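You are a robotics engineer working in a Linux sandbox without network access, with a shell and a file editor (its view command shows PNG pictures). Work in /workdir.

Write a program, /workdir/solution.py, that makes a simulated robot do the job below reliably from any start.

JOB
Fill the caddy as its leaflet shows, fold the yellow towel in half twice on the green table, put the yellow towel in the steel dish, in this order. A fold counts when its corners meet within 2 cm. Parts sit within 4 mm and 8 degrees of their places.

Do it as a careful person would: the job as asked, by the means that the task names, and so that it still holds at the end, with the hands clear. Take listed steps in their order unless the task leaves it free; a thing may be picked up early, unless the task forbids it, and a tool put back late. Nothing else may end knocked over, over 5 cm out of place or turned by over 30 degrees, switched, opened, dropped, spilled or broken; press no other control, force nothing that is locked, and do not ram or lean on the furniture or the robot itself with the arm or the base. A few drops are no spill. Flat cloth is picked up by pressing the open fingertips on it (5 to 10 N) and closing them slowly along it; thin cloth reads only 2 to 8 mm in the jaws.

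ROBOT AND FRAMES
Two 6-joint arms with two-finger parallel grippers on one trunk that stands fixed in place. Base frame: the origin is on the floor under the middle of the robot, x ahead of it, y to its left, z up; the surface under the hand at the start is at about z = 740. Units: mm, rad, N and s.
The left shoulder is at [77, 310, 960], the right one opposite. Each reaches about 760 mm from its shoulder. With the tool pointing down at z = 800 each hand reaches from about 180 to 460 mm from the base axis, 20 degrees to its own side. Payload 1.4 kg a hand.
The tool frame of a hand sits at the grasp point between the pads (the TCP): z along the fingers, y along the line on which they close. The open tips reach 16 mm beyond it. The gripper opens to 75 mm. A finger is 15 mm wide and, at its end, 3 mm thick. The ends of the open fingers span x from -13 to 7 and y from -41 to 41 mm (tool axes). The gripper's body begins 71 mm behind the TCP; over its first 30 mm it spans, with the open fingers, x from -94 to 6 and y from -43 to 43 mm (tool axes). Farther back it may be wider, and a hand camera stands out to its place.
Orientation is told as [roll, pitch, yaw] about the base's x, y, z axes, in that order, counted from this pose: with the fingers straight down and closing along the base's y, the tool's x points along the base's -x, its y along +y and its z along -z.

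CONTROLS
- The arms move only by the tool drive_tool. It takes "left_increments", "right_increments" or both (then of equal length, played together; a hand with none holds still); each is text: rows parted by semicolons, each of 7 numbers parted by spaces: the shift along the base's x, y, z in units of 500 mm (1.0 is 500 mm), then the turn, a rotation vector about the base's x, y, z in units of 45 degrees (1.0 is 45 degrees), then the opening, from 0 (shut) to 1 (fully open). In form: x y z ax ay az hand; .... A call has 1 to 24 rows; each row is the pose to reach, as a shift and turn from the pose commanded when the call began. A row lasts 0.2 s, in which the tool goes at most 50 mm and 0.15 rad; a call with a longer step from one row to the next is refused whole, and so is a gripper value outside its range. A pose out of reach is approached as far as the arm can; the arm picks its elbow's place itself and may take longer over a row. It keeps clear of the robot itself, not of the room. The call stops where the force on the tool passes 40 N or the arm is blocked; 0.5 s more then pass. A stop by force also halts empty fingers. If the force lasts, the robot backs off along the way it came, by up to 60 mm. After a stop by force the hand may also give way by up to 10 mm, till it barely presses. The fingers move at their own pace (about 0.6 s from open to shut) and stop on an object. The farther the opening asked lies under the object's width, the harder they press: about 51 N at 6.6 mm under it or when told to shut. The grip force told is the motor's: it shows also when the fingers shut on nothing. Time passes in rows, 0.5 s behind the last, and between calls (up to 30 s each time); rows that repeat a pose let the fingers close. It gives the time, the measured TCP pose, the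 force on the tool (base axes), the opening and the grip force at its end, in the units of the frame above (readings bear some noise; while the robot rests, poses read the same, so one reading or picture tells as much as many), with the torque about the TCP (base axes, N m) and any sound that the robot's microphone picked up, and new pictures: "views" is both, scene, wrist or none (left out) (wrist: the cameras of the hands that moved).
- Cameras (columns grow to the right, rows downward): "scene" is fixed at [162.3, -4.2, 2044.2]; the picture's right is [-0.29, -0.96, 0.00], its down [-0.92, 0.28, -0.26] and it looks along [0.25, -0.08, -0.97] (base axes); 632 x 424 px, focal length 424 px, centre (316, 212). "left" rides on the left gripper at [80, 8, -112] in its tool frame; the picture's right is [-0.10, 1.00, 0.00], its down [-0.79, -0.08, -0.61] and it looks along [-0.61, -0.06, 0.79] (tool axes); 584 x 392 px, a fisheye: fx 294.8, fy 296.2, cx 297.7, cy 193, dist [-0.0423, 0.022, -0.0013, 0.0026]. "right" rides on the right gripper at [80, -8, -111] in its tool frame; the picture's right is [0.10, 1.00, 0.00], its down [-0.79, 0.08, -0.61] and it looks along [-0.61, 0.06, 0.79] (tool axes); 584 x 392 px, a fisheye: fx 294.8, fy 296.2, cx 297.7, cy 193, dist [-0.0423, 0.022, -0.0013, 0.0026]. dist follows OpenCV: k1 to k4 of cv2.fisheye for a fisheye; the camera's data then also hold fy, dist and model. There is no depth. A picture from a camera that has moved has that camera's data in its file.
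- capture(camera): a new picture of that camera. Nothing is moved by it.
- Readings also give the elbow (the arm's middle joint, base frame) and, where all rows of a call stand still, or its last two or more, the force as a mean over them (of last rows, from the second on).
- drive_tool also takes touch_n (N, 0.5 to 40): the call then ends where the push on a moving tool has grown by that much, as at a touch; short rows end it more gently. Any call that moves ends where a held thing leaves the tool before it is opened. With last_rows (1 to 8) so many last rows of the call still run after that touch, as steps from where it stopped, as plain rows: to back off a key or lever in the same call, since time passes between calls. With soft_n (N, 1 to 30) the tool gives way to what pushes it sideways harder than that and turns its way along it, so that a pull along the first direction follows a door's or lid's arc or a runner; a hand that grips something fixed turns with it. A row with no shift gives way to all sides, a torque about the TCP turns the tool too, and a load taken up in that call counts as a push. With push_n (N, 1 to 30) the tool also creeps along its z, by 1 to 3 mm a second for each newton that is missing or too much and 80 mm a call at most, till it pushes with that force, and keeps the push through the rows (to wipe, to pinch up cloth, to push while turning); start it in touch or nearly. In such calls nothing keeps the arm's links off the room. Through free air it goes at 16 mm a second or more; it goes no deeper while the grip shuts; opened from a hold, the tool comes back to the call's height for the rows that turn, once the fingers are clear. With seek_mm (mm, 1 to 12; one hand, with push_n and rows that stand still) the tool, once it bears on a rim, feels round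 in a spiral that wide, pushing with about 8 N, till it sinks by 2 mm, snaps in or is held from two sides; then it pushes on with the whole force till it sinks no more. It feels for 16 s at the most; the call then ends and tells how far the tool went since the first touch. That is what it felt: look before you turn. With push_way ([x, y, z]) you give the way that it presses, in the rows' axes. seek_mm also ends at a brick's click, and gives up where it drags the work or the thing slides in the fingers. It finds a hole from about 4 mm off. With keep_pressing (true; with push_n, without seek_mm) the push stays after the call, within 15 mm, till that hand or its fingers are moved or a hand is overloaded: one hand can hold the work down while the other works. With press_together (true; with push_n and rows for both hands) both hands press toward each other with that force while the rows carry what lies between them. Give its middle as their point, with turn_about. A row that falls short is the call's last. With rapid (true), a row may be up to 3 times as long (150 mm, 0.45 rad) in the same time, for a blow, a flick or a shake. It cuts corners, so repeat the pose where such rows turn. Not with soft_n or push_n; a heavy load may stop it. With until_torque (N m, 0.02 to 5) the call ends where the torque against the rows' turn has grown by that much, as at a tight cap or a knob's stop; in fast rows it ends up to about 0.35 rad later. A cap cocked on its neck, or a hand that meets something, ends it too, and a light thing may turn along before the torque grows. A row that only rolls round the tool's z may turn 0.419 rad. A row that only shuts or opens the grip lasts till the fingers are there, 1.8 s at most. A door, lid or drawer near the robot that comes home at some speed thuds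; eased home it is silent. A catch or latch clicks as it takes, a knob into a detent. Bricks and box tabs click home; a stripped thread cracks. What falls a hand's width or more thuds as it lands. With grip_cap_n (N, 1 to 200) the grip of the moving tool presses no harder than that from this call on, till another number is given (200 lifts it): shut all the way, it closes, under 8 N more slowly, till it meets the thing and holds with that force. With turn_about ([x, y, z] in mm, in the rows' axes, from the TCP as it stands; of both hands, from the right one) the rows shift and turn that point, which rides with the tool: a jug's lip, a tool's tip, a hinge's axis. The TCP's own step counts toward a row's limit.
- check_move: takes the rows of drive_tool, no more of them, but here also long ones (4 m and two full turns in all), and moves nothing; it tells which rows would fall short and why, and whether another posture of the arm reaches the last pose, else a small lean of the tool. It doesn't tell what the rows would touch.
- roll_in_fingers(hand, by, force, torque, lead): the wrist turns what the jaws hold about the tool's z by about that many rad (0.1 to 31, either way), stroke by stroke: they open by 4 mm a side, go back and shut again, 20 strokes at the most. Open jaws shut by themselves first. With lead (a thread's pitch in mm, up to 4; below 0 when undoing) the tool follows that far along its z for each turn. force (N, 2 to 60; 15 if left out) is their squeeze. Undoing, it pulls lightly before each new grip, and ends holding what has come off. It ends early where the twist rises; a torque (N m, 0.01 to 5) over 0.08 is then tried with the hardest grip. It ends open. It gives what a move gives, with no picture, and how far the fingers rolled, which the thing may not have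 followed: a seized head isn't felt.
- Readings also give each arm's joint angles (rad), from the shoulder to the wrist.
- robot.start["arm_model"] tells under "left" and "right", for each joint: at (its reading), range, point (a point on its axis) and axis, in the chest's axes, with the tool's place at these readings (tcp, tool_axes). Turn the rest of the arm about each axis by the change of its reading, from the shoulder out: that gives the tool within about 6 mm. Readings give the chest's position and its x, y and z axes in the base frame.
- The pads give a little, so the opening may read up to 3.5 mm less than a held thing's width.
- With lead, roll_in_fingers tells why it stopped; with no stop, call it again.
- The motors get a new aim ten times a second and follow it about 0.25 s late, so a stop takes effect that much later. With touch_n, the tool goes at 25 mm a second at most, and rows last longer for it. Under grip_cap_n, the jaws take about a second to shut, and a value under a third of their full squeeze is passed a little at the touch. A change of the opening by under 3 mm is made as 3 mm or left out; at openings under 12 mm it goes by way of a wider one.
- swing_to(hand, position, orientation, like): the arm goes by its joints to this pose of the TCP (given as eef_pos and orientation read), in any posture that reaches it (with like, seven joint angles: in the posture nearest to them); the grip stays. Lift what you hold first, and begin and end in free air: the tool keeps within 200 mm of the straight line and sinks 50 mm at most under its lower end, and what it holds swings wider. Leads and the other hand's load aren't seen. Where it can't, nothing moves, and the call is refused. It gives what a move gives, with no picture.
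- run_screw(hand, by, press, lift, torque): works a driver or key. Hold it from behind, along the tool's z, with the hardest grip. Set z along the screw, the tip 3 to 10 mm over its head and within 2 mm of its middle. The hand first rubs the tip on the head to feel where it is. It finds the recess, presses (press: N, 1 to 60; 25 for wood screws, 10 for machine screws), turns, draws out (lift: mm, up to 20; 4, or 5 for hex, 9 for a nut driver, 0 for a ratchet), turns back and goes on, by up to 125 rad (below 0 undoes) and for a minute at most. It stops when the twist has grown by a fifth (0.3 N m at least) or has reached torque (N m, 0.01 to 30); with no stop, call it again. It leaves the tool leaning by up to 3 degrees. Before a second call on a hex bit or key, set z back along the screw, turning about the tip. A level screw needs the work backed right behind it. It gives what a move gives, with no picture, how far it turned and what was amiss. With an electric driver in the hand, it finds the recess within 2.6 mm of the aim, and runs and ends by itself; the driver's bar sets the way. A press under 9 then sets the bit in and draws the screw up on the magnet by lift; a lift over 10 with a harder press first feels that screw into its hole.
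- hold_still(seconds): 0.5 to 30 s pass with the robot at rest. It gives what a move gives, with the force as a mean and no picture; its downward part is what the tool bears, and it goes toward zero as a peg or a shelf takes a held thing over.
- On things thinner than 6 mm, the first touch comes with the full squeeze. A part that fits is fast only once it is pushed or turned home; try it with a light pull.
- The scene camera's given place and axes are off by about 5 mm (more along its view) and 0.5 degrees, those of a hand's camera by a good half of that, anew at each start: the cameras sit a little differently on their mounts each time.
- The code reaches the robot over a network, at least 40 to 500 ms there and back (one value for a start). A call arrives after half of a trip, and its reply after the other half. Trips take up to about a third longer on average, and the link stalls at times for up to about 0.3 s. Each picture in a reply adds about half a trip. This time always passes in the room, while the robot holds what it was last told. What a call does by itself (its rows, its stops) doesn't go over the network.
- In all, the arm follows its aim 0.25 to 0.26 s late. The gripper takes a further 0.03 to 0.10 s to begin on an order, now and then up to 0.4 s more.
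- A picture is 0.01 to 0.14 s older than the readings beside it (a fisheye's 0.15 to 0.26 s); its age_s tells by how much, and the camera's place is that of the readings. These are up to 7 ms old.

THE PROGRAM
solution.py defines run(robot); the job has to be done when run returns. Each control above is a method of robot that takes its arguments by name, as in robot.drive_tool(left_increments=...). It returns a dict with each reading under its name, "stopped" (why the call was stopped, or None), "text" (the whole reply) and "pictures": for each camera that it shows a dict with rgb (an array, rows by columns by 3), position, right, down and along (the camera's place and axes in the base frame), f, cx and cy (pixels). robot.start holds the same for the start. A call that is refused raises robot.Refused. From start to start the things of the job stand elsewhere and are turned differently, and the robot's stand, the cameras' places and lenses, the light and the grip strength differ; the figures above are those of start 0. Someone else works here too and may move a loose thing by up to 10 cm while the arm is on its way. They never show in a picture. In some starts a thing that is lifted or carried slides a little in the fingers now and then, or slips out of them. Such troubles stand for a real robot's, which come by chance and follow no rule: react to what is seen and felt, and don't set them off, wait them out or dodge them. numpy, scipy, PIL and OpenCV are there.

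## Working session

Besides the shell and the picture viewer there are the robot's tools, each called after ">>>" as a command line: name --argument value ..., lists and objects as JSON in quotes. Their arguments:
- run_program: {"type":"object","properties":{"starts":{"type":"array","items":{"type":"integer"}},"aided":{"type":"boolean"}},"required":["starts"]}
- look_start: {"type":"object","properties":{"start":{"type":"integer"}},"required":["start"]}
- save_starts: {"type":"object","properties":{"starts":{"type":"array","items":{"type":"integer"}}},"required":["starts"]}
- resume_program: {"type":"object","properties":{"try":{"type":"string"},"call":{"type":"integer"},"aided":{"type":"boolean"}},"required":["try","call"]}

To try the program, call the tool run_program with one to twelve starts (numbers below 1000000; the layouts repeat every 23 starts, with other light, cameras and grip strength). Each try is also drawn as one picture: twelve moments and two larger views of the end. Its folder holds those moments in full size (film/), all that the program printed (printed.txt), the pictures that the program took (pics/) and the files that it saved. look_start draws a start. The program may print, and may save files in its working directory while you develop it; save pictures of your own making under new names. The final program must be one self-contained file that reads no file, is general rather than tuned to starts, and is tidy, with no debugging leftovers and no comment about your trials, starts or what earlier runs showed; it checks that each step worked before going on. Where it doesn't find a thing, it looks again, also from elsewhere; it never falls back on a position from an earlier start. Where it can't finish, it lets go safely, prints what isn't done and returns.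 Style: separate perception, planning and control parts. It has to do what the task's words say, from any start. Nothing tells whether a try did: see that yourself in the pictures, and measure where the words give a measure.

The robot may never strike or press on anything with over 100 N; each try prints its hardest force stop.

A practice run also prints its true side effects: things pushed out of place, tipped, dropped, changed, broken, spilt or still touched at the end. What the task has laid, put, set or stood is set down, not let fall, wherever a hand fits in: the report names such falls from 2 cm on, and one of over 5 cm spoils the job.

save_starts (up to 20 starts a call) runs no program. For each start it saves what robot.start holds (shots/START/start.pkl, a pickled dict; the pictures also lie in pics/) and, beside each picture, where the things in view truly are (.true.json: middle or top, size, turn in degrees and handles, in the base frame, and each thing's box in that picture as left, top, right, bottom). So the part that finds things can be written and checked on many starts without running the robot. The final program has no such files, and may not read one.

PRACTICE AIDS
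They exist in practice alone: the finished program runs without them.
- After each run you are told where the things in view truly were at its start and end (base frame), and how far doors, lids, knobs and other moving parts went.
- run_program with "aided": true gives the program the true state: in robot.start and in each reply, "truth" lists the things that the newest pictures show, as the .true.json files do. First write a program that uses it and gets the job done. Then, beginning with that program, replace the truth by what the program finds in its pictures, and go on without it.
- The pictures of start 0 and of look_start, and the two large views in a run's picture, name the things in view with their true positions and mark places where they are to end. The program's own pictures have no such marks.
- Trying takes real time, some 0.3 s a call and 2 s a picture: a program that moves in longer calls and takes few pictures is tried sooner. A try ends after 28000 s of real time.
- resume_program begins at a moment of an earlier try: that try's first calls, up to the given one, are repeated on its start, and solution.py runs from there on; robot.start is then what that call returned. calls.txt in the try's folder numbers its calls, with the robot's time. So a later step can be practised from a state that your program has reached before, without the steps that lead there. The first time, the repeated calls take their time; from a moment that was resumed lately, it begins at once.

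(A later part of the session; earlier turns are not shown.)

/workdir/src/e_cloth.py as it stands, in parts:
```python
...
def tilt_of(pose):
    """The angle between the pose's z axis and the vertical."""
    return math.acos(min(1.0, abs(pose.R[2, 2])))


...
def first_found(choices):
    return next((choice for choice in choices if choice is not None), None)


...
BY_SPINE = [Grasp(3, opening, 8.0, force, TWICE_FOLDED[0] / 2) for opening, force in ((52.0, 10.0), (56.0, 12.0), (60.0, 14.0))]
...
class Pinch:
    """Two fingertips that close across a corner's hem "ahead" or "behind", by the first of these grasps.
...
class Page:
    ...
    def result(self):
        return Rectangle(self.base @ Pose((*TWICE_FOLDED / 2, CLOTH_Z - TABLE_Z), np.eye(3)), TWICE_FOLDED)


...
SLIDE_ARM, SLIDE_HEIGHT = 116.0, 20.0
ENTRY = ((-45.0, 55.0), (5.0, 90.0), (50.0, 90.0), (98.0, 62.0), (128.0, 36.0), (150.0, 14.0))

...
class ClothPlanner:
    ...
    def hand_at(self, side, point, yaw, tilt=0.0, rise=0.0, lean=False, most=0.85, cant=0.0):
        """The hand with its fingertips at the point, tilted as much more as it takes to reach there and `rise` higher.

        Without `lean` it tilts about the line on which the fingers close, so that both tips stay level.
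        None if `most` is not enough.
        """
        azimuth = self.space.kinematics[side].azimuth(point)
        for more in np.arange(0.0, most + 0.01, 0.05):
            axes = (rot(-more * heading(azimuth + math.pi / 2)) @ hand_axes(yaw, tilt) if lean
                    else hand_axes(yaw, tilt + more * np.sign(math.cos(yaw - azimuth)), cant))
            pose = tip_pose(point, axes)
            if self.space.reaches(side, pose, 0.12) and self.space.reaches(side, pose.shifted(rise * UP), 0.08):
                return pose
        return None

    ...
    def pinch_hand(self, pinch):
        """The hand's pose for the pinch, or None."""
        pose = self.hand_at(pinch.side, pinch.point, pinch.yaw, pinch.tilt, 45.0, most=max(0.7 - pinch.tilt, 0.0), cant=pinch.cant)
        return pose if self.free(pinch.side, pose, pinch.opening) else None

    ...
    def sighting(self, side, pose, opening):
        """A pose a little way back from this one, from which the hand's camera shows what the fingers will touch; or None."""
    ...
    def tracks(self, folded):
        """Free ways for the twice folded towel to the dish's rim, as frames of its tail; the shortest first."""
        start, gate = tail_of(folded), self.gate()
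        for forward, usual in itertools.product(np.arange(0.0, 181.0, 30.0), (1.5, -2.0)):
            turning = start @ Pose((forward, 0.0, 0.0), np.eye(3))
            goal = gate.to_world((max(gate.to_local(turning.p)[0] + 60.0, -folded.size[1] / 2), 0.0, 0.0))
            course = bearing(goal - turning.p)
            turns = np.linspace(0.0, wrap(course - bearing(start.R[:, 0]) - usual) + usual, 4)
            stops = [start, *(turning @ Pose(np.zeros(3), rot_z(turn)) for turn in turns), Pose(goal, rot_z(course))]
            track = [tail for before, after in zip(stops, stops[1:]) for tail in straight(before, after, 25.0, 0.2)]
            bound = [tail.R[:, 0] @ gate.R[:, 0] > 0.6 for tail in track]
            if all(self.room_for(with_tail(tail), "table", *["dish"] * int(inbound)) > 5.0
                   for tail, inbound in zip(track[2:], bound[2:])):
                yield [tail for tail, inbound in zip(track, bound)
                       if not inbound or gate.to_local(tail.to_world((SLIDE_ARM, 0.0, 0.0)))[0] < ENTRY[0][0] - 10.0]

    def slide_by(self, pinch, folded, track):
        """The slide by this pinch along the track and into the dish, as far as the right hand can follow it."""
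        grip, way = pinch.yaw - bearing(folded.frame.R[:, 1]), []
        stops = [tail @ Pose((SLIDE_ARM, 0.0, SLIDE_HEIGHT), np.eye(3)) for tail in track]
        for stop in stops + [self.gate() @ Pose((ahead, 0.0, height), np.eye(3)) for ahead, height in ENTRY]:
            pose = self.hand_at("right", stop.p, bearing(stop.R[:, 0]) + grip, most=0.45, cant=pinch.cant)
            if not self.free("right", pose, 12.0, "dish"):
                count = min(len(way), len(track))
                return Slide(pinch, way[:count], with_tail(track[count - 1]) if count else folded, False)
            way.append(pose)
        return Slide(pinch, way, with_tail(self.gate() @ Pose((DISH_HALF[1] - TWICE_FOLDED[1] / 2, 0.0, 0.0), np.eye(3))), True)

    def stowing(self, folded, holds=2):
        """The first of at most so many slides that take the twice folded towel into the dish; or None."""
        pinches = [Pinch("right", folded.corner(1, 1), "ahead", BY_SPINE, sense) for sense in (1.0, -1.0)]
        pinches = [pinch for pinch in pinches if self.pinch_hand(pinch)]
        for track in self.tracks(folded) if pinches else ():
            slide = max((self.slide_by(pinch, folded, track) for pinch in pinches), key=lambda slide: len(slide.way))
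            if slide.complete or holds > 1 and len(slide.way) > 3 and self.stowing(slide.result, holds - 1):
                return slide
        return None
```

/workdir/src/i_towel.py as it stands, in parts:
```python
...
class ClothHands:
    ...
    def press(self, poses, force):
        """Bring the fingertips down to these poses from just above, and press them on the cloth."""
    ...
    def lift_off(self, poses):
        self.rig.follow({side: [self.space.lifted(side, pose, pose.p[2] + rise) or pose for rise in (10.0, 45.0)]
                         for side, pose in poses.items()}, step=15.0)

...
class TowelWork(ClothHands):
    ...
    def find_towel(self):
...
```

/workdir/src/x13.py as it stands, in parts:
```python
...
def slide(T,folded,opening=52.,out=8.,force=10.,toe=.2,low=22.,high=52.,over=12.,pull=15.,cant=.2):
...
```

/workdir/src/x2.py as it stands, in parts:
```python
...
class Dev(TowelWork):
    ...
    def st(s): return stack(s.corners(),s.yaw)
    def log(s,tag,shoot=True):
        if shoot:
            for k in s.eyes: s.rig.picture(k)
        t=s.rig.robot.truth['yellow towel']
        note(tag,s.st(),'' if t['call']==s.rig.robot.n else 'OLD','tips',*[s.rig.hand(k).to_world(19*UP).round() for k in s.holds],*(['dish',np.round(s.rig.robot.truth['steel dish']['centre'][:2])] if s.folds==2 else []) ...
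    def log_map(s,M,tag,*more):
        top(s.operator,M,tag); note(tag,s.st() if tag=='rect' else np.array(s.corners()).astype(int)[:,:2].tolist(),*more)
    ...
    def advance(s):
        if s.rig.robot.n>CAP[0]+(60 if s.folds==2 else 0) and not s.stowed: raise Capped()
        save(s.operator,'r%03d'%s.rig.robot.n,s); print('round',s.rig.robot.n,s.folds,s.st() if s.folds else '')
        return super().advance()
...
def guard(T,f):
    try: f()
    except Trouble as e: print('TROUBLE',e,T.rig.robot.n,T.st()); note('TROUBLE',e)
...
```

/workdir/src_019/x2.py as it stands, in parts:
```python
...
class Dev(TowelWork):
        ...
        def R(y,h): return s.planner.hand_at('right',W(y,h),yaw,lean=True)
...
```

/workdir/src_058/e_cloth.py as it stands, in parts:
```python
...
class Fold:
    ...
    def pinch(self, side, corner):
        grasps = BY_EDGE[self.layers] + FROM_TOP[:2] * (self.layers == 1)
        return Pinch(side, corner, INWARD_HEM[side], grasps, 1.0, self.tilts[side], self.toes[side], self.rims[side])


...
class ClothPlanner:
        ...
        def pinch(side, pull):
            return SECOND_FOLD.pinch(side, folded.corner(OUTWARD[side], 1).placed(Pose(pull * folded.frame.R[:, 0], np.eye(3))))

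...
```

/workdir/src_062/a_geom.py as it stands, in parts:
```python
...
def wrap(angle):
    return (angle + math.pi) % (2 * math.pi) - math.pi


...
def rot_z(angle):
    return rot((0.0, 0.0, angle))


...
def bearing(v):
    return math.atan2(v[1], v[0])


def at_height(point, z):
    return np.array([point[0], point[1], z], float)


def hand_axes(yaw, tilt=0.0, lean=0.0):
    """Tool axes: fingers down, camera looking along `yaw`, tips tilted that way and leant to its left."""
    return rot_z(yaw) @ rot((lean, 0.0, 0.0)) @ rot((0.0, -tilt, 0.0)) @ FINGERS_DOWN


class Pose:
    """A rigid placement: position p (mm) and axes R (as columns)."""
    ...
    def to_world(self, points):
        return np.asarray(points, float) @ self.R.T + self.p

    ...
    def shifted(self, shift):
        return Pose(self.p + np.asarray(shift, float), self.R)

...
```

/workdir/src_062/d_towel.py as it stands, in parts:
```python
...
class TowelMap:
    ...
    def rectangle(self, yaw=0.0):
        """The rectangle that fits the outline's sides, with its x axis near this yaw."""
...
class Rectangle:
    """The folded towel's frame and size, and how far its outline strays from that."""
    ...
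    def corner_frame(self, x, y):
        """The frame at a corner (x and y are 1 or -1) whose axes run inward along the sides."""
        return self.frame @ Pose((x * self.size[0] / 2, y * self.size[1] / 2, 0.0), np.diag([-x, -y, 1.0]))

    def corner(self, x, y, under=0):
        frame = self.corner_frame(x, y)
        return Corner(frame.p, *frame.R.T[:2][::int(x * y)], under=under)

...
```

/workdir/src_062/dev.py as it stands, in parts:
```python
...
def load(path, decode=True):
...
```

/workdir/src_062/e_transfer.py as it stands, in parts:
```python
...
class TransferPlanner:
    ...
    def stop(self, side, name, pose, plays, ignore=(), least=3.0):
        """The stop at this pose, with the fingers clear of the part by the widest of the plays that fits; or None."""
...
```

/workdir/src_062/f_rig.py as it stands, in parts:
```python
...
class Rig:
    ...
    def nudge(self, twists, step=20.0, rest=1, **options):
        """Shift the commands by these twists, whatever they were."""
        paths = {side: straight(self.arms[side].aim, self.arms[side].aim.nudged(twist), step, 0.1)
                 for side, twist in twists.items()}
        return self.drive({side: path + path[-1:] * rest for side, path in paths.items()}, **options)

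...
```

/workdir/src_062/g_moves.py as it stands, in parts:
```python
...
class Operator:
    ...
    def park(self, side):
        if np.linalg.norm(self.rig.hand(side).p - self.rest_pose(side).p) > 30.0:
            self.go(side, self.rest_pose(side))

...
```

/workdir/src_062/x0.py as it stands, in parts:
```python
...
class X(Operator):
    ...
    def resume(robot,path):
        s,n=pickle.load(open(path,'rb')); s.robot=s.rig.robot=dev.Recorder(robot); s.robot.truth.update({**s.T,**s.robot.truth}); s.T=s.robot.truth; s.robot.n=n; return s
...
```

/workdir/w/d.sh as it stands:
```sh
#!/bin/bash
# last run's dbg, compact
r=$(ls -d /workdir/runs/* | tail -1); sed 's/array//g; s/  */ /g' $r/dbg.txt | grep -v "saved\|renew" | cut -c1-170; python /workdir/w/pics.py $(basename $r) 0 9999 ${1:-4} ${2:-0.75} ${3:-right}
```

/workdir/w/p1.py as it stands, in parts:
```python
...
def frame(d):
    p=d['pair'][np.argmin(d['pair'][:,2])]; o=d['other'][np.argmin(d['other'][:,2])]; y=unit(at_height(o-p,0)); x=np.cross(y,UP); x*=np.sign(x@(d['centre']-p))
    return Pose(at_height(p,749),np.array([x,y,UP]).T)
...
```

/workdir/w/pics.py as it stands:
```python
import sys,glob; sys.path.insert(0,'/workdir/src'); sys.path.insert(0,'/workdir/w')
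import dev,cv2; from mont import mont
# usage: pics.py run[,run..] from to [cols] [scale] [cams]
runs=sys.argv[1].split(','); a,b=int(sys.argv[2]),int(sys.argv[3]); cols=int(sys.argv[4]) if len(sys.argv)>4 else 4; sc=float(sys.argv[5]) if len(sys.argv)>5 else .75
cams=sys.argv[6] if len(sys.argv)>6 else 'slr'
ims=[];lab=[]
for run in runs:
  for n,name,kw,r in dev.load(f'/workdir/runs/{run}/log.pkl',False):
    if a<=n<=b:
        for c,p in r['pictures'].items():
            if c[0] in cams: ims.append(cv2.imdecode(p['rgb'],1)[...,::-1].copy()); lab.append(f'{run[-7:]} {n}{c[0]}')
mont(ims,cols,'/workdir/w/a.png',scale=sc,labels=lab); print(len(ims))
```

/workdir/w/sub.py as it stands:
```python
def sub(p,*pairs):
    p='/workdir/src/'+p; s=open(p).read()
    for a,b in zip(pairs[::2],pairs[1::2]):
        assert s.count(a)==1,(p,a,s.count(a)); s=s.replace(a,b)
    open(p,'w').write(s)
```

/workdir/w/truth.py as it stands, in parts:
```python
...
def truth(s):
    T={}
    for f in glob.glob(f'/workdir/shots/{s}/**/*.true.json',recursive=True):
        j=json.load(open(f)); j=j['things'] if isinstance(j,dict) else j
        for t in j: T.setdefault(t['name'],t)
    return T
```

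>>> resume_program --try "062_start67" --call 334 --aided true

```text
start 67: the program crashed; ended at 585 s after 21 calls; force stops 0; side effects: face towel is still touched; picture: runs/069_start67/film.png
truly, at the start (base frame, mm): wooden caddy middle [292.0, 138.0, 752.0], turned -81.0 degrees; lather bowl middle [388.0, 316.0, 761.0], turned 86.0 degrees; lather brush middle [448.0, 121.0, 785.0], turned 49.0 degrees; wax stick middle [407.0, 28.0, 768.0], turned 94.0 degrees; aftershave flask middle [590.0, 125.0, 785.0], turned 165.0 degrees; talc shaker middle [536.0, 60.0, 777.0], turned -19.0 degrees; beard oil middle [608.0, 265.0, 772.0], turned -174.0 degrees; soap cake middle [510.0, 186.0, 753.0], turned -7.0 degrees; bowl lid middle [531.0, 268.0, 753.0], turned -59.0 degrees; yellow towel middle [463.0, -144.0, 759.0], its own corners [[495.0, -80.0, 743.0], [361.0, -169.0, 752.0], [439.0, -304.0, 743.0], [578.0, -139.0, 745.0]], 33% lying open; green table top [560.0, -150.0, 740.0], turned -90.0 degrees; steel dish top [395.0, -535.0, 744.0], turned -90.0 degrees; steel dish middle [395.0, -535.0, 755.0], turned -90.0 degrees
truly, at the end (base frame, mm): wooden caddy middle [299.0, 266.0, 752.0], turned -91.0 degrees; lather bowl middle [288.0, 332.0, 768.0], turned 42.0 degrees; lather brush middle [319.0, 269.0, 792.0], turned 16.0 degrees; wax stick middle [270.0, 270.0, 775.0], turned 106.0 degrees; aftershave flask middle [316.0, 223.0, 792.0], turned 139.0 degrees; talc shaker middle [281.0, 180.0, 784.0], turned -50.0 degrees; beard oil middle [264.0, 226.0, 779.0], turned 103.0 degrees; bowl lid middle [288.0, 332.0, 796.0], turned -91.0 degrees; yellow towel middle [394.0, -127.0, 755.0], its own corners [[304.0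, -175.0, 768.0], [298.0, -189.0, 753.0], [303.0, -189.0, 747.0], [297.0, -185.0, 744.0]], 24% lying open; green table top [560.0, -150.0, 740.0], turned -90.0 degrees; steel dish top [395.0, -535.0, 744.0], turned -90.0 degrees; label feeder middle [441.0, 830.0, 777.0], turned -90.0 degrees; caddy leaflet middle [744.0, 201.0, 873.0], turned -88.0 degrees
round 335 2 four 3210[296,-189,744] [6,-4,3] [2,-4,9] [8,10,24] max 15
Traceback (most recent call last):
  File "solution.py", line 9, in run
    guard(T,go); print('END',T.st())
    ~~~~~^^^^^^
  File "/workdir/src/x2.py", line 48, in guard
    try: f()
         ~^^
  File "solution.py", line 8, in go
    if T.advance() or 'stow' in vars(T): break
       ~~~~~~~~~^^
  File "/workdir/src/x2.py", line 38, in advance
    return super().advance()
           ~~~~~~~~~~~~~~~^^
  File "/workdir/src/i_towel.py", line 527, in advance
    self.stow(folded)
    ~~~~~~~~~^^^^^^^^
  File "/workdir/src/i_towel.py", line 496, in stow
    self.log('pinched')
    ~~~~~~~~^^^^^^^^^^^
  File "/workdir/src/x2.py", line 31, in log
    note(tag,s.st(),'' if t['call']==s.rig.robot.n else 'OLD','tips',*[s.rig.hand(k).to_world(19*UP).round() for k in s.holds],*(['dish',np.round(s.rig.robot.truth['steel dish']['centre'][:2])] if s.folds==2 else []))
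                                                                                                                                                  ~~~~~~~~~~~~~~~~~~~~~~~~~~~~~~~^^^^^^^^^^
KeyError: 'centre'
```

```bash
cd /workdir; w/d.sh 5 0.6 right
```

```text
338 rect four 3210[296,-189,744] [6,-4,3] [2,-4,9] [8,10,24] max 15 2 (([ 384.8, -122. , 743. ]), -0.03, ([200.3, 149.4]), 3)
344 dish [ 383.5 -537. 755. ] [ 383.6 -537.4 755. ]
344 stow -1.0 False [0.19, 0.19, 0.19, 0.19, 0.19]
347 edge right [-0.3 -8.9 0. ]
353 pinch right 52.0 10.0 tilt 10.92 width 8.4
6
```

View /workdir/w/a.png

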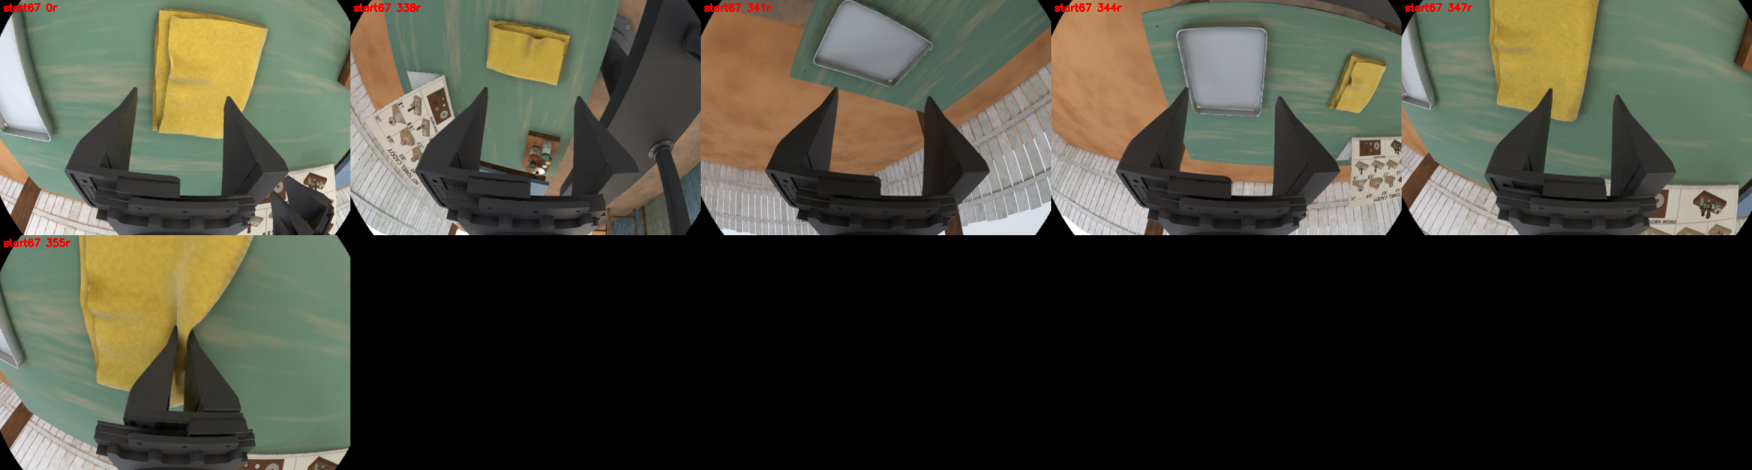

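```bash
cd /workdir; python - <<'E'
import sys; sys.path.insert(0,'w')
from sub import sub
sub('x2.py',"np.round(s.rig.robot.truth['steel dish']['centre'][:2])","next((np.round(v[:2]) for k,v in s.rig.robot.truth['steel dish'].items() if k in('centre','top','top_centre')),list(s.rig.robot.truth['steel dish']))")
E
```

```text
(no output)
```

>>> resume_program --try "062_start67" --call 334 --aided true

```text
start 67: the program ran to its end; ended at 606 s after 33 calls; force stops 0; side effects: none; picture: runs/070_start67/film.png
truly, at the start (base frame, mm): wooden caddy middle [292.0, 138.0, 752.0], turned -81.0 degrees; lather bowl middle [388.0, 316.0, 761.0], turned 86.0 degrees; lather brush middle [448.0, 121.0, 785.0], turned 49.0 degrees; wax stick middle [407.0, 28.0, 768.0], turned 94.0 degrees; aftershave flask middle [590.0, 125.0, 785.0], turned 165.0 degrees; talc shaker middle [536.0, 60.0, 777.0], turned -19.0 degrees; beard oil middle [608.0, 265.0, 772.0], turned -174.0 degrees; soap cake middle [510.0, 186.0, 753.0], turned -7.0 degrees; bowl lid middle [531.0, 268.0, 753.0], turned -59.0 degrees; yellow towel middle [463.0, -144.0, 759.0], its own corners [[495.0, -80.0, 743.0], [361.0, -169.0, 752.0], [439.0, -304.0, 743.0], [578.0, -139.0, 745.0]], 33% lying open; green table top [560.0, -150.0, 740.0], turned -90.0 degrees; steel dish top [395.0, -535.0, 744.0], turned -90.0 degrees; steel dish middle [395.0, -535.0, 755.0], turned -90.0 degrees
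truly, at the end (base frame, mm): wooden caddy middle [299.0, 266.0, 752.0], turned -91.0 degrees; lather bowl middle [288.0, 332.0, 768.0], turned 42.0 degrees; lather brush middle [319.0, 269.0, 792.0], turned 16.0 degrees; wax stick middle [270.0, 270.0, 775.0], turned 106.0 degrees; aftershave flask middle [316.0, 223.0, 792.0], turned 139.0 degrees; talc shaker middle [281.0, 180.0, 784.0], turned -50.0 degrees; beard oil middle [264.0, 226.0, 779.0], turned 103.0 degrees; bowl lid middle [288.0, 332.0, 796.0], turned -91.0 degrees; yellow towel middle [329.0, -244.0, 752.0], its own corners [[428.0, -278.0, 767.0], [442.0, -268.0, 752.0], [438.0, -264.0, 747.0], [438.0, -271.0, 743.0]], 27% lying open; green table top [560.0, -150.0, 740.0], turned -90.0 degrees; steel dish top [395.0, -535.0, 744.0], turned -90.0 degrees; steel dish middle [395.0, -535.0, 755.0], turned -90.0 degrees; label feeder middle [441.0, 830.0, 777.0], turned -90.0 degrees
round 335 2 four 3210[296,-189,744] [6,-4,3] [2,-4,9] [8,10,24] max 15
round 363 2 four 3210[438,-271,743] [5,-5,4] [0,-5,9] [1,12,24] max 17
TROUBLE the right hand cannot bring the towel to the dish 367 four 3210[438,-271,743] [5,-5,4] [0,-5,9] [1,12,24] max 17
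END four 3210[438,-271,743] [5,-5,4] [0,-5,9] [1,12,24] max 17
```

```bash
cd /workdir; w/d.sh 5 0.6 right
```

```text
338 rect four 3210[296,-189,744] [6,-4,3] [2,-4,9] [8,10,24] max 15 2 (([ 384.8, -122.1, 743. ]), -0.03, ([200.3, 148.9]), 3)
344 dish [ 383.5 -537. 755. ] [ 379.6 -537.4 755. ]
344 stow -1.0 False [0.19, 0.19, 0.19, 0.19, 0.19]
347 edge right [-0.3 -8.4 0. ]
353 pinch right 52.0 10.0 tilt 10.92 width 8.0
355 pinched four 3210[297,-186,744] [6,-4,3] [1,-5,9] [7,10,24] max 16 tips [381. -90. 759.] dish [ 395. -535.]
361 cut None ["right hand out of reach, approached as far as the arm can: row 8 (row 8: the arm would meet the robot's body; short by 3.0 mm and 0.0 rad)"]
367 rect four 3210[438,-271,743] [5,-5,4] [0,-5,9] [1,12,24] max 17 2 (([ 316.9, -242.4, 743. ]), 2.32, ([200.9, 147.8]), 5)
367 TROUBLE the right hand cannot bring the towel to the dish
7
```

View /workdir/w/a.png

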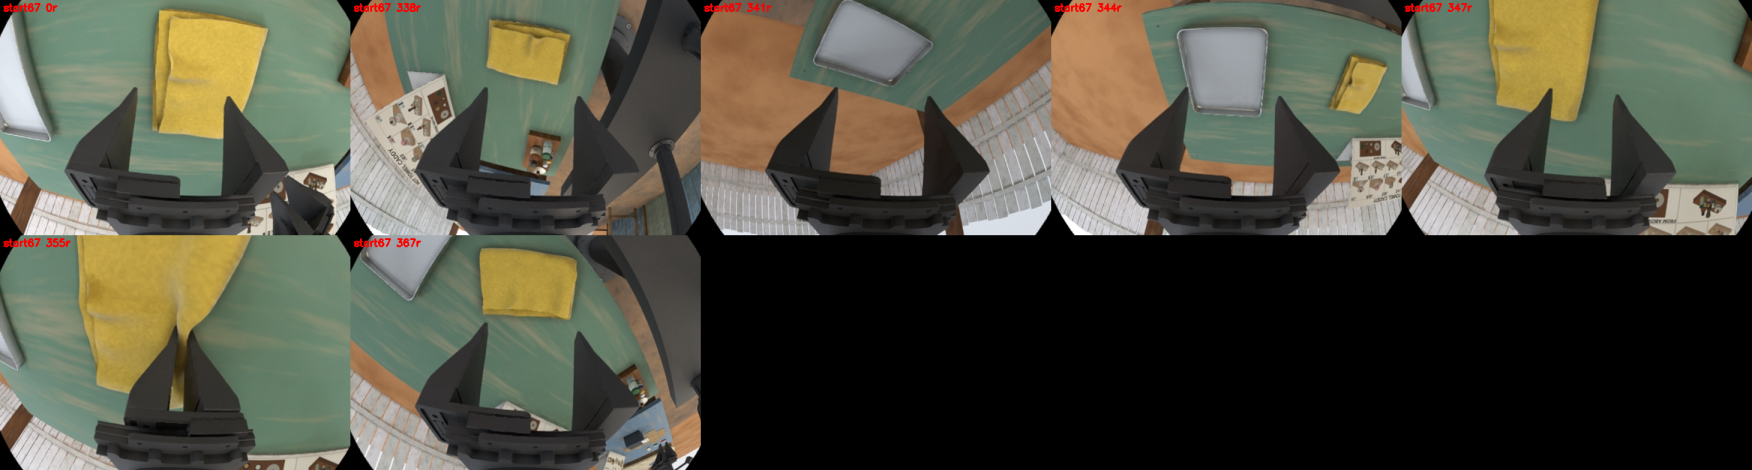

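```bash
cd /workdir; python - <<'E'
import sys; sys.path.insert(0,'w')
from sub import sub
sub('e_cloth.py','''        for forward, usual in itertools.product(np.arange(0.0, 181.0, 30.0), (1.5, -2.0)):
            turning = start @ Pose((forward, 0.0, 0.0), np.eye(3))
''','''        for forward, veer in [(0.0, 0.0), *itertools.product(np.arange(30.0, 211.0, 30.0), (0.0, 0.4, 0.8, 1.2))]:
            veered = start @ Pose(np.zeros(3), rot_z(veer))
            turning = veered @ Pose((forward, 0.0, 0.0), np.eye(3))
''','''wrap(course - bearing(start.R[:, 0]) - usual) + usual, 4)
            stops = [start, *(''','''wrap(course - bearing(veered.R[:, 0]) + 2.0) - 2.0, 4)
            stops = [start, veered, *(''',
'''            if slide.complete or holds > 1 and len(slide.way) > 3 and self.stowing(slide.result, holds - 1):
''','''            ends = (Rectangle(slide.result.frame.shifted((play, 0.0, 0.0)), TWICE_FOLDED) for play in (18.0, 0.0))
            if slide.complete or holds > 1 and len(slide.way) > 3 and all(self.stowing(end, holds - 1) for end in ends):
''','most=0.45, cant=pinch.cant)','most=0.3 if len(way) < len(track) else 0.5, cant=pinch.cant)')
E
cd /tmp/rp; python t1.py | cut -c1-150
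```

```text
{'name': 'steel dish', 'centre': [395.0, -535.0, 755.0], 'size': [215.0, 285.0, 30.0], 'yaw': -90.0, 'tilt': 0, 'foot_top_z': [740.0, 770.0], 'call': 
[730.9 204.9 740. ] [ 547.3 -149.3  740. ]
0 0 [(-1.0, 21, 0.28, [489.0, -214.0], -2.0), (1.0, 17, 0.19, [393.0, -581.0], 3.1), 'ok'] 1.8
0 0 [(-1.0, 22, 0.2, [500.0, -229.0], -1.9), (1.0, 16, 0.19, [393.0, -581.0], 3.1), 'ok'] 4.9
0 0 [(-1.0, 11, 0.22, [492.0, -202.0], -1.9), (1.0, 18, 0.19, [393.0, -581.0], 3.1), 'ok'] 0.2
50 0 [(-1.0, 25, 0.19, [486.0, -194.0], -1.8), (1.0, 18, 0.24, [441.0, -581.0], 3.1), 'ok'] 4.5
50 0 [(-1.0, 28, 0.35, [475.0, -268.0], -2.1), (1.0, 14, 0.24, [441.0, -581.0], 3.1), 'ok'] 6.9
50 0 [(-1.0, 25, 0.28, [467.0, -167.0], -1.9), (1.0, 20, 0.24, [441.0, -581.0], 3.1), 'ok'] 3.9
0 -50 [(-1.0, 21, 0.31, [488.0, -217.0], -2.0), (1.0, 19, 0.22, [391.0, -631.0], 3.1), 'ok'] 1.6
0 -50 [(-1.0, 22, 0.2, [499.0, -232.0], -1.9), (1.0, 18, 0.22, [391.0, -631.0], 3.1), 'ok'] 4.6
0 -50 [(-1.0, 11, 0.24, [492.0, -204.0], -1.9), (1.0, 20, 0.22, [391.0, -631.0], 3.1), 'ok'] 0.2
0 150 [None] 1.6
0 150 [None] 1.8
0 150 [(-1.0, 21, 0.24, [443.0, -104.0], -1.7), (1.0, 16, 0.19, [393.0, -431.0], 3.1), 'ok'] 1.2
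-100 -100 [(-1.0, 12, 0.19, [484.0, -227.0], -1.9), (1.0, 24, 0.19, [293.0, -681.0], 3.1), 'ok'] 0.2
-100 -100 [(-1.0, 22, 0.2, [491.0, -256.0], -2.0), (1.0, 23, 0.19, [293.0, -681.0], 3.1), 'ok'] 0.2
-100 -100 [(-1.0, 12, 0.28, [461.0, -207.0], -1.9), (1.0, 25, 0.19, [293.0, -681.0], 3.1), 'ok'] 0.2
-50 50 [(-1.0, 12, 0.2, [498.0, -229.0], -1.9), (1.0, 17, 0.19, [343.0, -531.0], 3.1), 'ok'] 0.1
-50 50 [(-1.0, 23, 0.19, [486.0, -228.0], -1.9), (1.0, 17, 0.19, [343.0, -531.0], 3.1), 'ok'] 2.1
-50 50 [(-1.0, 12, 0.22, [478.0, -200.0], -1.9), (1.0, 18, 0.19, [343.0, -531.0], 3.1), 'ok'] 0.1
-100 0 [(-1.0, 12, 0.24, [479.0, -239.0], -2.0), (1.0, 20, 0.19, [293.0, -581.0], 3.1), 'ok'] 0.1
-100 0 [(-1.0, 18, 0.22, [503.0, -238.0], -1.9), (1.0, 20, 0.19, [293.0, -581.0], 3.1), 'ok'] 0.4
-100 0 [(-1.0, 12, 0.35, [458.0, -213.0], -2.0), (1.0, 21, 0.19, [293.0, -581.0], 3.1), 'ok'] 0.2
0 50 [(-1.0, 21, 0.22, [491.0, -209.0], -1.9), (1.0, 15, 0.19, [393.0, -531.0], 3.1), 'ok'] 1.8
0 50 [(-1.0, 22, 0.22, [501.0, -226.0], -1.9), (1.0, 14, 0.19, [393.0, -531.0], 3.1), 'ok'] 2.8
0 50 [(-1.0, 11, 0.22, [494.0, -198.0], -1.9), (1.0, 15, 0.19, [393.0, -531.0], 3.1), 'ok'] 0.1
50 100 [(-1.0, 22, 0.24, [477.0, -155.0], -1.8), (1.0, 16, 0.19, [443.0, -481.0], 3.1), 'ok'] 2.6
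50 100 [(-1.0, 25, 0.28, [454.0, -170.0], -1.9), (1.0, 14, 0.19, [443.0, -481.0], 3.1), 'ok'] 2.9
50 100 [(-1.0, 23, 0.19, [471.0, -146.0], -1.7), (1.0, 16, 0.19, [443.0, -481.0], 3.1), 'ok'] 3.2
0 -100 [(-1.0, 21, 0.35, [487.0, -219.0], -2.0), (1.0, 22, 0.4, [387.0, -681.0], 3.0), 'ok'] 1.6
0 -100 [(-1.0, 22, 0.2, [499.0, -233.0], -1.9), (1.0, 21, 0.4, [387.0, -681.0], 3.0), 'ok'] 4.6
0 -100 [(-1.0, 11, 0.24, [491.0, -205.0], -1.9), (1.0, 22, 0.4, [387.0, -681.0], 3.0), 'ok'] 0.2
0 100 [(-1.0, 20, 0.19, [475.0, -170.0], -1.8), (1.0, 14, 0.19, [393.0, -481.0], 3.1), 'ok'] 1.8
0 100 [None] 3.5
0 100 [(-1.0, 19, 0.28, [475.0, -175.0], -1.9), (1.0, 15, 0.19, [393.0, -481.0], 3.1), 'ok'] 0.5
-50 0 [(-1.0, 12, 0.19, [500.0, -224.0], -1.9), (1.0, 19, 0.19, [343.0, -581.0], 3.1), 'ok'] 0.2
-50 0 [(-1.0, 25, 0.22, [498.0, -273.0], -2.1), (1.0, 19, 0.19, [343.0, -581.0], 3.1), 'ok'] 2.0
-50 0 [(-1.0, 12, 0.2, [479.0, -198.0], -1.9), (1.0, 20, 0.19, [343.0, -581.0], 3.1), 'ok'] 0.1
```

```bash
cd /workdir; cat > /tmp/rp/t2.py <<'E'
import sys; sys.path[:0]=['/workdir/src','/workdir/w']
from x2 import *
import pickle,time
op,n,truth,T=pickle.load(open('/workdir/runs/062_start67/state_r334.pkl','rb')); C=T.planner
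for c in ((385,-122,0),(425,-150,.15),(390,-90,-.15),(400,-150,.2),(430,-100,0)):
    f=Rectangle(Pose((c[0],c[1],743),rot_z(c[2])),TWICE_FOLDED); out=[]
    for tilt in (0,.2,.4,-.2,-.4):
        for toe in np.arange(0,1.2,.05):
            p=Pinch('right',f.corner(1,1),'ahead',BY_SPINE,1.,tilt,-toe); P=C.pinch_hand(p)
            if P and C.sighting('right',P,52): out.append((tilt,round(float(toe),2),round(tilt_of(P),2))); break
    print(c,out)
E
cd /tmp/rp; python t2.py
```

```text
(385, -122, 0) [(0, 0.3, 0.53), (0.2, 0.35, 0.31), (0.4, 0.5, 0.24), (-0.2, 0.3, 0.53), (-0.4, 0.3, 0.53)]
(425, -150, 0.15) [(0, 0.55, 0.53), (0.2, 0.6, 0.31), (0.4, 0.75, 0.24), (-0.2, 0.55, 0.53), (-0.4, 0.55, 0.53)]
(390, -90, -0.15) [(0, 0.15, 0.44), (0.2, 0.2, 0.28), (0.4, 0.3, 0.22), (-0.2, 0.15, 0.44), (-0.4, 0.15, 0.44)]
(400, -150, 0.2) [(0, 0.55, 0.49), (0.2, 0.6, 0.31), (0.4, 0.75, 0.22), (-0.2, 0.55, 0.49), (-0.4, 0.55, 0.49)]
(430, -100, 0) [(0, 0.35, 0.53), (0.2, 0.4, 0.31), (0.4, 0.55, 0.28), (-0.2, 0.35, 0.53), (-0.4, 0.35, 0.53)]
```

```bash
cd /workdir; python - <<'E'
import sys; sys.path.insert(0,'w')
from sub import sub
sub('e_cloth.py','''        pinches = [Pinch("right", folded.corner(1, 1), "ahead", BY_SPINE, sense) for sense in (1.0, -1.0)]
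        pinches = [pinch for pinch in pinches if self.pinch_hand(pinch)]
''','''        oblique = (Pinch("right", folded.corner(1, 1), "ahead", BY_SPINE, 1.0, 0.2, -toe) for toe in np.arange(0.0, 0.66, 0.05))
        pinches = [next((pinch for pinch in options if (pose := self.pinch_hand(pinch)) and self.sighting("right", pose, 52.0)), None)
                   for options in (oblique, [Pinch("right", folded.corner(1, 1), "ahead", BY_SPINE, -1.0)])]
        pinches = list(filter(None, pinches))
''','''            pose = self.hand_at("right", stop.p, bearing(stop.R[:, 0]) + grip, most=0.3 if len(way) < len(track) else 0.5, cant=pinch.cant)
''','''            pose = first_found(self.hand_at("right", stop.p, bearing(stop.R[:, 0]) + grip, lean=lean, most=most, cant=pinch.cant)
                               for lean, most in ((False, 0.25), (True, 0.7)))
''','@ hand_axes(yaw, tilt) if lean','@ hand_axes(yaw, tilt, cant) if lean')
E
cd /tmp/rp; python t1.py | cut -c1-150 | tail -36 | awk 'NR%3==1 || NR%3==2'
```

```text
0 0 [(-1.0, 13, 0.28, [513.0, -230.0], -1.9), (1.0, 19, 0.2, [393.0, -581.0], (3.1)), 'ok'] 0.3
0 0 [(-1.0, 13, 0.31, [543.0, -277.0], -2.0), (1.0, 18, 0.28, [393.0, -581.0], (3.1)), 'ok'] 0.3
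50 0 [(-1.0, 12, 0.31, [533.0, -242.0], -2.0), (1.0, 17, 0.28, [441.0, -581.0], (3.1)), 'ok'] 0.3
50 0 [(-1.0, 13, 0.31, [571.0, -264.0], -1.9), (1.0, 18, 0.28, [441.0, -581.0], (3.1)), 'ok'] 0.3
0 -50 [(-1.0, 13, 0.28, [513.0, -230.0], -1.9), (1.0, 21, 0.22, [391.0, -631.0], (3.1)), 'ok'] 0.3
0 -50 [(-1.0, 13, 0.31, [546.0, -272.0], -2.0), (1.0, 20, 0.28, [391.0, -631.0], (3.1)), 'ok'] 0.3
0 150 [(-1.0, 15, 0.28, [517.0, -124.0], -1.8), (1.0, 17, 0.28, [393.0, -431.0], (3.1)), 'ok'] 0.3
0 150 [(-1.0, 16, 0.31, [534.0, -134.0], -1.8), (1.0, 17, 0.31, [393.0, -431.0], (3.1)), 'ok'] 0.3
-100 -100 [(-1.0, 12, 0.19, [484.0, -227.0], -1.9), (1.0, 24, 0.19, [293.0, -681.0], (3.1)), 'ok'] 0.3
-100 -100 [(-1.0, 22, 0.2, [491.0, -256.0], -2.0), (1.0, 23, 0.19, [293.0, -681.0], (3.1)), 'ok'] 0.2
-50 50 [(-1.0, 12, 0.2, [498.0, -229.0], -1.9), (1.0, 17, 0.19, [343.0, -531.0], (3.1)), 'ok'] 0.2
-50 50 [(-1.0, 14, 0.24, [531.0, -228.0], -1.9), (1.0, 21, 0.31, [343.0, -531.0], (3.1)), 'ok'] 0.3
-100 0 [(-1.0, 12, 0.24, [479.0, -239.0], -2.0), (1.0, 20, 0.19, [293.0, -581.0], (3.1)), 'ok'] 0.2
-100 0 [(-1.0, 13, 0.28, [518.0, -267.0], -1.9), (1.0, 23, 0.2, [293.0, -581.0], (3.1)), 'ok'] 0.3
0 50 [(-1.0, 13, 0.28, [513.0, -230.0], -1.9), (1.0, 17, 0.2, [393.0, -531.0], (3.1)), 'ok'] 0.3
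0 50 [(-1.0, 13, 0.28, [547.0, -227.0], -1.8), (1.0, 17, 0.31, [393.0, -531.0], (3.1)), 'ok'] 0.3
50 100 [(-1.0, 13, 0.31, [536.0, -203.0], -1.9), (1.0, 14, 0.28, [443.0, -481.0], (3.1)), 'ok'] 0.3
50 100 [(-1.0, 16, 0.31, [562.0, -172.0], -1.9), (1.0, 18, 0.28, [443.0, -481.0], (3.1)), 'ok'] 0.3
0 -100 [(-1.0, 13, 0.28, [513.0, -231.0], -1.9), (1.0, 23, 0.31, [390.0, -678.0], (3.1)), 'ok'] 0.3
0 -100 [(-1.0, 13, 0.28, [547.0, -269.0], -2.0), (1.0, 22, 0.31, [390.0, -678.0], (3.1)), 'ok'] 0.3
0 100 [(-1.0, 14, 0.31, [511.0, -203.0], -1.9), (1.0, 14, 0.22, [393.0, -481.0], (3.1)), 'ok'] 0.3
0 100 [(-1.0, 15, 0.28, [539.0, -162.0], -1.8), (1.0, 18, 0.31, [393.0, -481.0], (3.1)), 'ok'] 0.3
-50 0 [(-1.0, 12, 0.19, [500.0, -224.0], -1.9), (1.0, 19, 0.19, [343.0, -581.0], (3.1)), 'ok'] 0.2
-50 0 [(-1.0, 14, 0.31, [529.0, -276.0], -2.0), (1.0, 19, 0.24, [343.0, -581.0], (3.1)), 'ok'] 0.2
```

>>> resume_program --try "062_start67" --call 334 --aided true

```text
start 67: the program crashed; ended at 654 s after 68 calls; force stops 0; side effects: none; picture: runs/071_start67/film.png
truly, at the start (base frame, mm): wooden caddy middle [292.0, 138.0, 752.0], turned -81.0 degrees; lather bowl middle [388.0, 316.0, 761.0], turned 86.0 degrees; lather brush middle [448.0, 121.0, 785.0], turned 49.0 degrees; wax stick middle [407.0, 28.0, 768.0], turned 94.0 degrees; aftershave flask middle [590.0, 125.0, 785.0], turned 165.0 degrees; talc shaker middle [536.0, 60.0, 777.0], turned -19.0 degrees; beard oil middle [608.0, 265.0, 772.0], turned -174.0 degrees; soap cake middle [510.0, 186.0, 753.0], turned -7.0 degrees; bowl lid middle [531.0, 268.0, 753.0], turned -59.0 degrees; yellow towel middle [463.0, -144.0, 759.0], its own corners [[495.0, -80.0, 743.0], [361.0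, -169.0, 752.0], [439.0, -304.0, 743.0], [578.0, -139.0, 745.0]], 33% lying open; green table top [560.0, -150.0, 740.0], turned -90.0 degrees; steel dish top [395.0, -535.0, 744.0], turned -90.0 degrees; steel dish middle [395.0, -535.0, 755.0], turned -90.0 degrees
truly, at the end (base frame, mm): wooden caddy middle [299.0, 266.0, 752.0], turned -91.0 degrees; lather bowl middle [288.0, 332.0, 768.0], turned 42.0 degrees; lather brush middle [319.0, 269.0, 792.0], turned 16.0 degrees; wax stick middle [270.0, 270.0, 775.0], turned 106.0 degrees; aftershave flask middle [316.0, 223.0, 792.0], turned 139.0 degrees; talc shaker middle [281.0, 180.0, 784.0], turned -50.0 degrees; beard oil middle [264.0, 226.0, 779.0], turned 103.0 degrees; bowl lid middle [288.0, 332.0, 796.0], turned -91.0 degrees; yellow towel middle [387.0, -535.0, 757.0], its own corners [[479.0, -492.0, 771.0], [473.0, -458.0, 757.0], [467.0, -456.0, 753.0], [477.0, -454.0, 747.0]], 27% lying open; green table top [560.0, -150.0, 740.0], turned -90.0 degrees; steel dish top [395.0, -537.0, 744.0], turned -90.0 degrees; steel dish middle [395.0, -537.0, 755.0], turned -90.0 degrees; label feeder middle [441.0, 830.0, 777.0], turned -90.0 degrees
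round 335 2 four 3210[296,-189,744] [6,-4,3] [2,-4,9] [8,10,24] max 15
round 363 2 four 3210[420,-111,744] [7,-4,3] [1,-4,9] [2,17,24] max 21
Traceback (most recent call last):
  File "solution.py", line 9, in run
    guard(T,go); print('END',T.st())
    ~~~~~^^^^^^
  File "/workdir/src/x2.py", line 48, in guard
    try: f()
         ~^^
  File "solution.py", line 8, in go
    if T.advance() or 'stow' in vars(T): break
       ~~~~~~~~~^^
  File "/workdir/src/x2.py", line 37, in advance
    save(s.operator,'r%03d'%s.rig.robot.n,s); print('round',s.rig.robot.n,s.folds,s.st() if s.folds else '')
    ~~~~^^^^^^^^^^^^^^^^^^^^^^^^^^^^^^^^^^^^
  File "/workdir/src/x1.py", line 25, in save
    r=op.rig.robot; op.rig.robot=None; pickle.dump((op,r.n,r.truth,*more),open(f'state_{tag}.pkl','wb')); op.rig.robot=r; note('saved',tag)
                                       ~~~~~~~~~~~^^^^^^^^^^^^^^^^^^^^^^^^^^^^^^^^^^^^^^^^^^^^^^^^^^^^^^
AttributeError: Can't get local object 'run.<locals>.go.<locals>.<lambda>'
```

```bash
cd /workdir; w/d.sh 5 0.6 right
```

```text
338 rect four 3210[296,-189,744] [6,-4,3] [2,-4,9] [8,10,24] max 15 2 (([ 384.8, -122. , 743. ]), -0.03, ([200.3, 149.4]), 3)
344 dish [ 383.5 -537. 755. ] [ 379.6 -537.4 755. ]
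344 stow -1.0 False [0.19, 0.19, 0.19, 0.19, 0.19]
347 edge right [-0.3 -8.7 0. ]
353 pinch right 52.0 10.0 tilt 10.92 width 8.0
355 pinched four 3210[297,-185,744] [5,-4,3] [0,-5,9] [6,11,23] max 17 tips [382. -90. 760.] dish [ 395. -535.]
366 rect four 3210[420,-111,744] [7,-4,3] [1,-4,9] [2,17,24] max 21 2 (([ 450.3, -223.4, 743. ]), -1.82, ([197.2, 151. ]), 6)
366 stow 1.0 True [0.19, 0.19, 0.19, 0.19, 0.19, 0.19, 0.19]
369 edge right [-12.4 3.2 0. ]
374 pinch right 52.0 10.0 tilt 15.73 width 8.4
376 pinched four 3210[422,-112,744] [7,-4,3] [1,-4,9] [5,18,23] max 22 tips [ 480. -226. 766.] dish [ 395. -535.]
380 entry four 3210[478,-284,744] [7,-4,4] [2,-3,9] [4,18,23] max 22 tips [ 385. -384. 792.] dish [ 395. -535.]
383 entry four 3210[476,-357,744] [6,-3,3] [0,-2,8] [-5,23,20] max 28 tips [ 385. -433. 828.] dish [ 395. -535.]
386 entry four 3210[479,-388,743] [10,0,6] [4,2,12] [-4,21,47] max 25 tips [ 384. -478. 831.] dish [ 395. -535.]
389 entry four 3210[482,-433,747] [10,1,6] [3,0,11] [-6,33,23] max 35 tips [ 383. -526. 802.] dish [ 395. -535.]
392 entry four 3210[480,-445,747] [10,1,6] [4,1,11] [-6,33,25] max 35 tips [ 383. -557. 777.] dish [ 395. -535.]
395 entry four 3210[478,-456,747] [9,2,6] [3,2,11] [-5,34,24] max 35 tips [ 382. -576. 761.] dish [ 395. -535.]
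15
```

View /workdir/w/a.png

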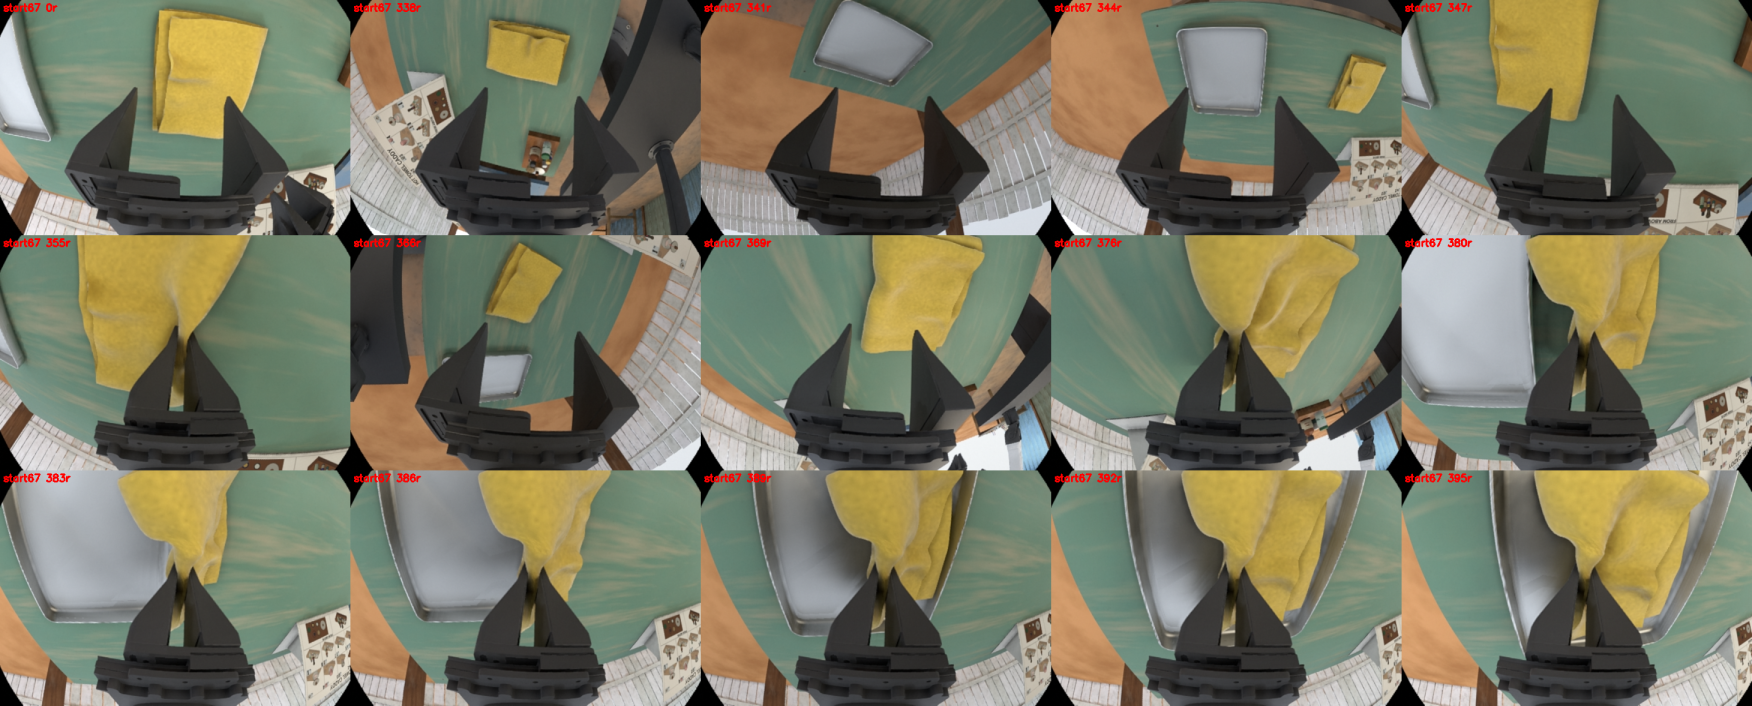

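```bash
cd /workdir; python - <<'E'
import sys; sys.path.insert(0,'w')
from sub import sub
sub('e_cloth.py','ENTRY = ((-45.0, 55.0), (5.0, 90.0), (50.0, 90.0), (98.0, 62.0), (128.0, 36.0), (150.0, 14.0))','ENTRY = ((-45.0, 45.0), (5.0, 66.0), (50.0, 66.0), (98.0, 55.0), (128.0, 36.0), (150.0, 14.0))')
E
cat > src/x14.py <<'E'
"""dev-only: strokes"""
from x2 import *
def stroke(T,f,floor,move,force,at=(30.,40.),opening=12.,yaw=None):
    rig,C=T.rig,T.planner; fr=f.corner_frame(-1,-1); p=at_height(fr.to_world((*at,0.)),floor+21.)
    yaw=wrap(2*bearing(f.frame.R[:,0]))/2
    P=C.hand_at('right',p,yaw,rise=45.); T.operator.go('right',P.shifted(45*UP),opening,ignore=('towel','dish'))
    T.press({'right':P},force); T.log('pressed'); d=f.frame.R@np.array([*move,0.])
    rig.nudge({'right':np.r_[d,0,0,0]},step=5.,rest=2); T.log('moved'); T.lift_off({'right':P.shifted(d)}); T.log('stroked %s %s'%(move,force))
def stow_all(T):
    for k in range(3):
        if T.stowed: break
        T.advance()
    M=T.find_towel(); f=M.rectangle(T.yaw); T.log_map(M,'rect',f.frame.p,f.size,f.stray); print('IN',T.st()); return f
E
cat > solution.py <<'E'
import sys; sys.path.insert(0,'/workdir/src')
from x14 import *
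def run(robot):
    op,T=resume(robot,'/workdir/runs/062_start67/state_r334.pkl'); T.film=True; op.park('left')
    def go():
        f=stow_all(T)
        stroke(T,f,DISH_FLOOR,(0.,-12.),1.5,(35.,60.)); stroke(T,f,DISH_FLOOR,(0.,-12.),3.,(35.,55.)); stroke(T,f,DISH_FLOOR,(10.,0.),1.5,(35.,45.))
    guard(T,go); print('END',T.st())
E
```

```text
(no output)
```

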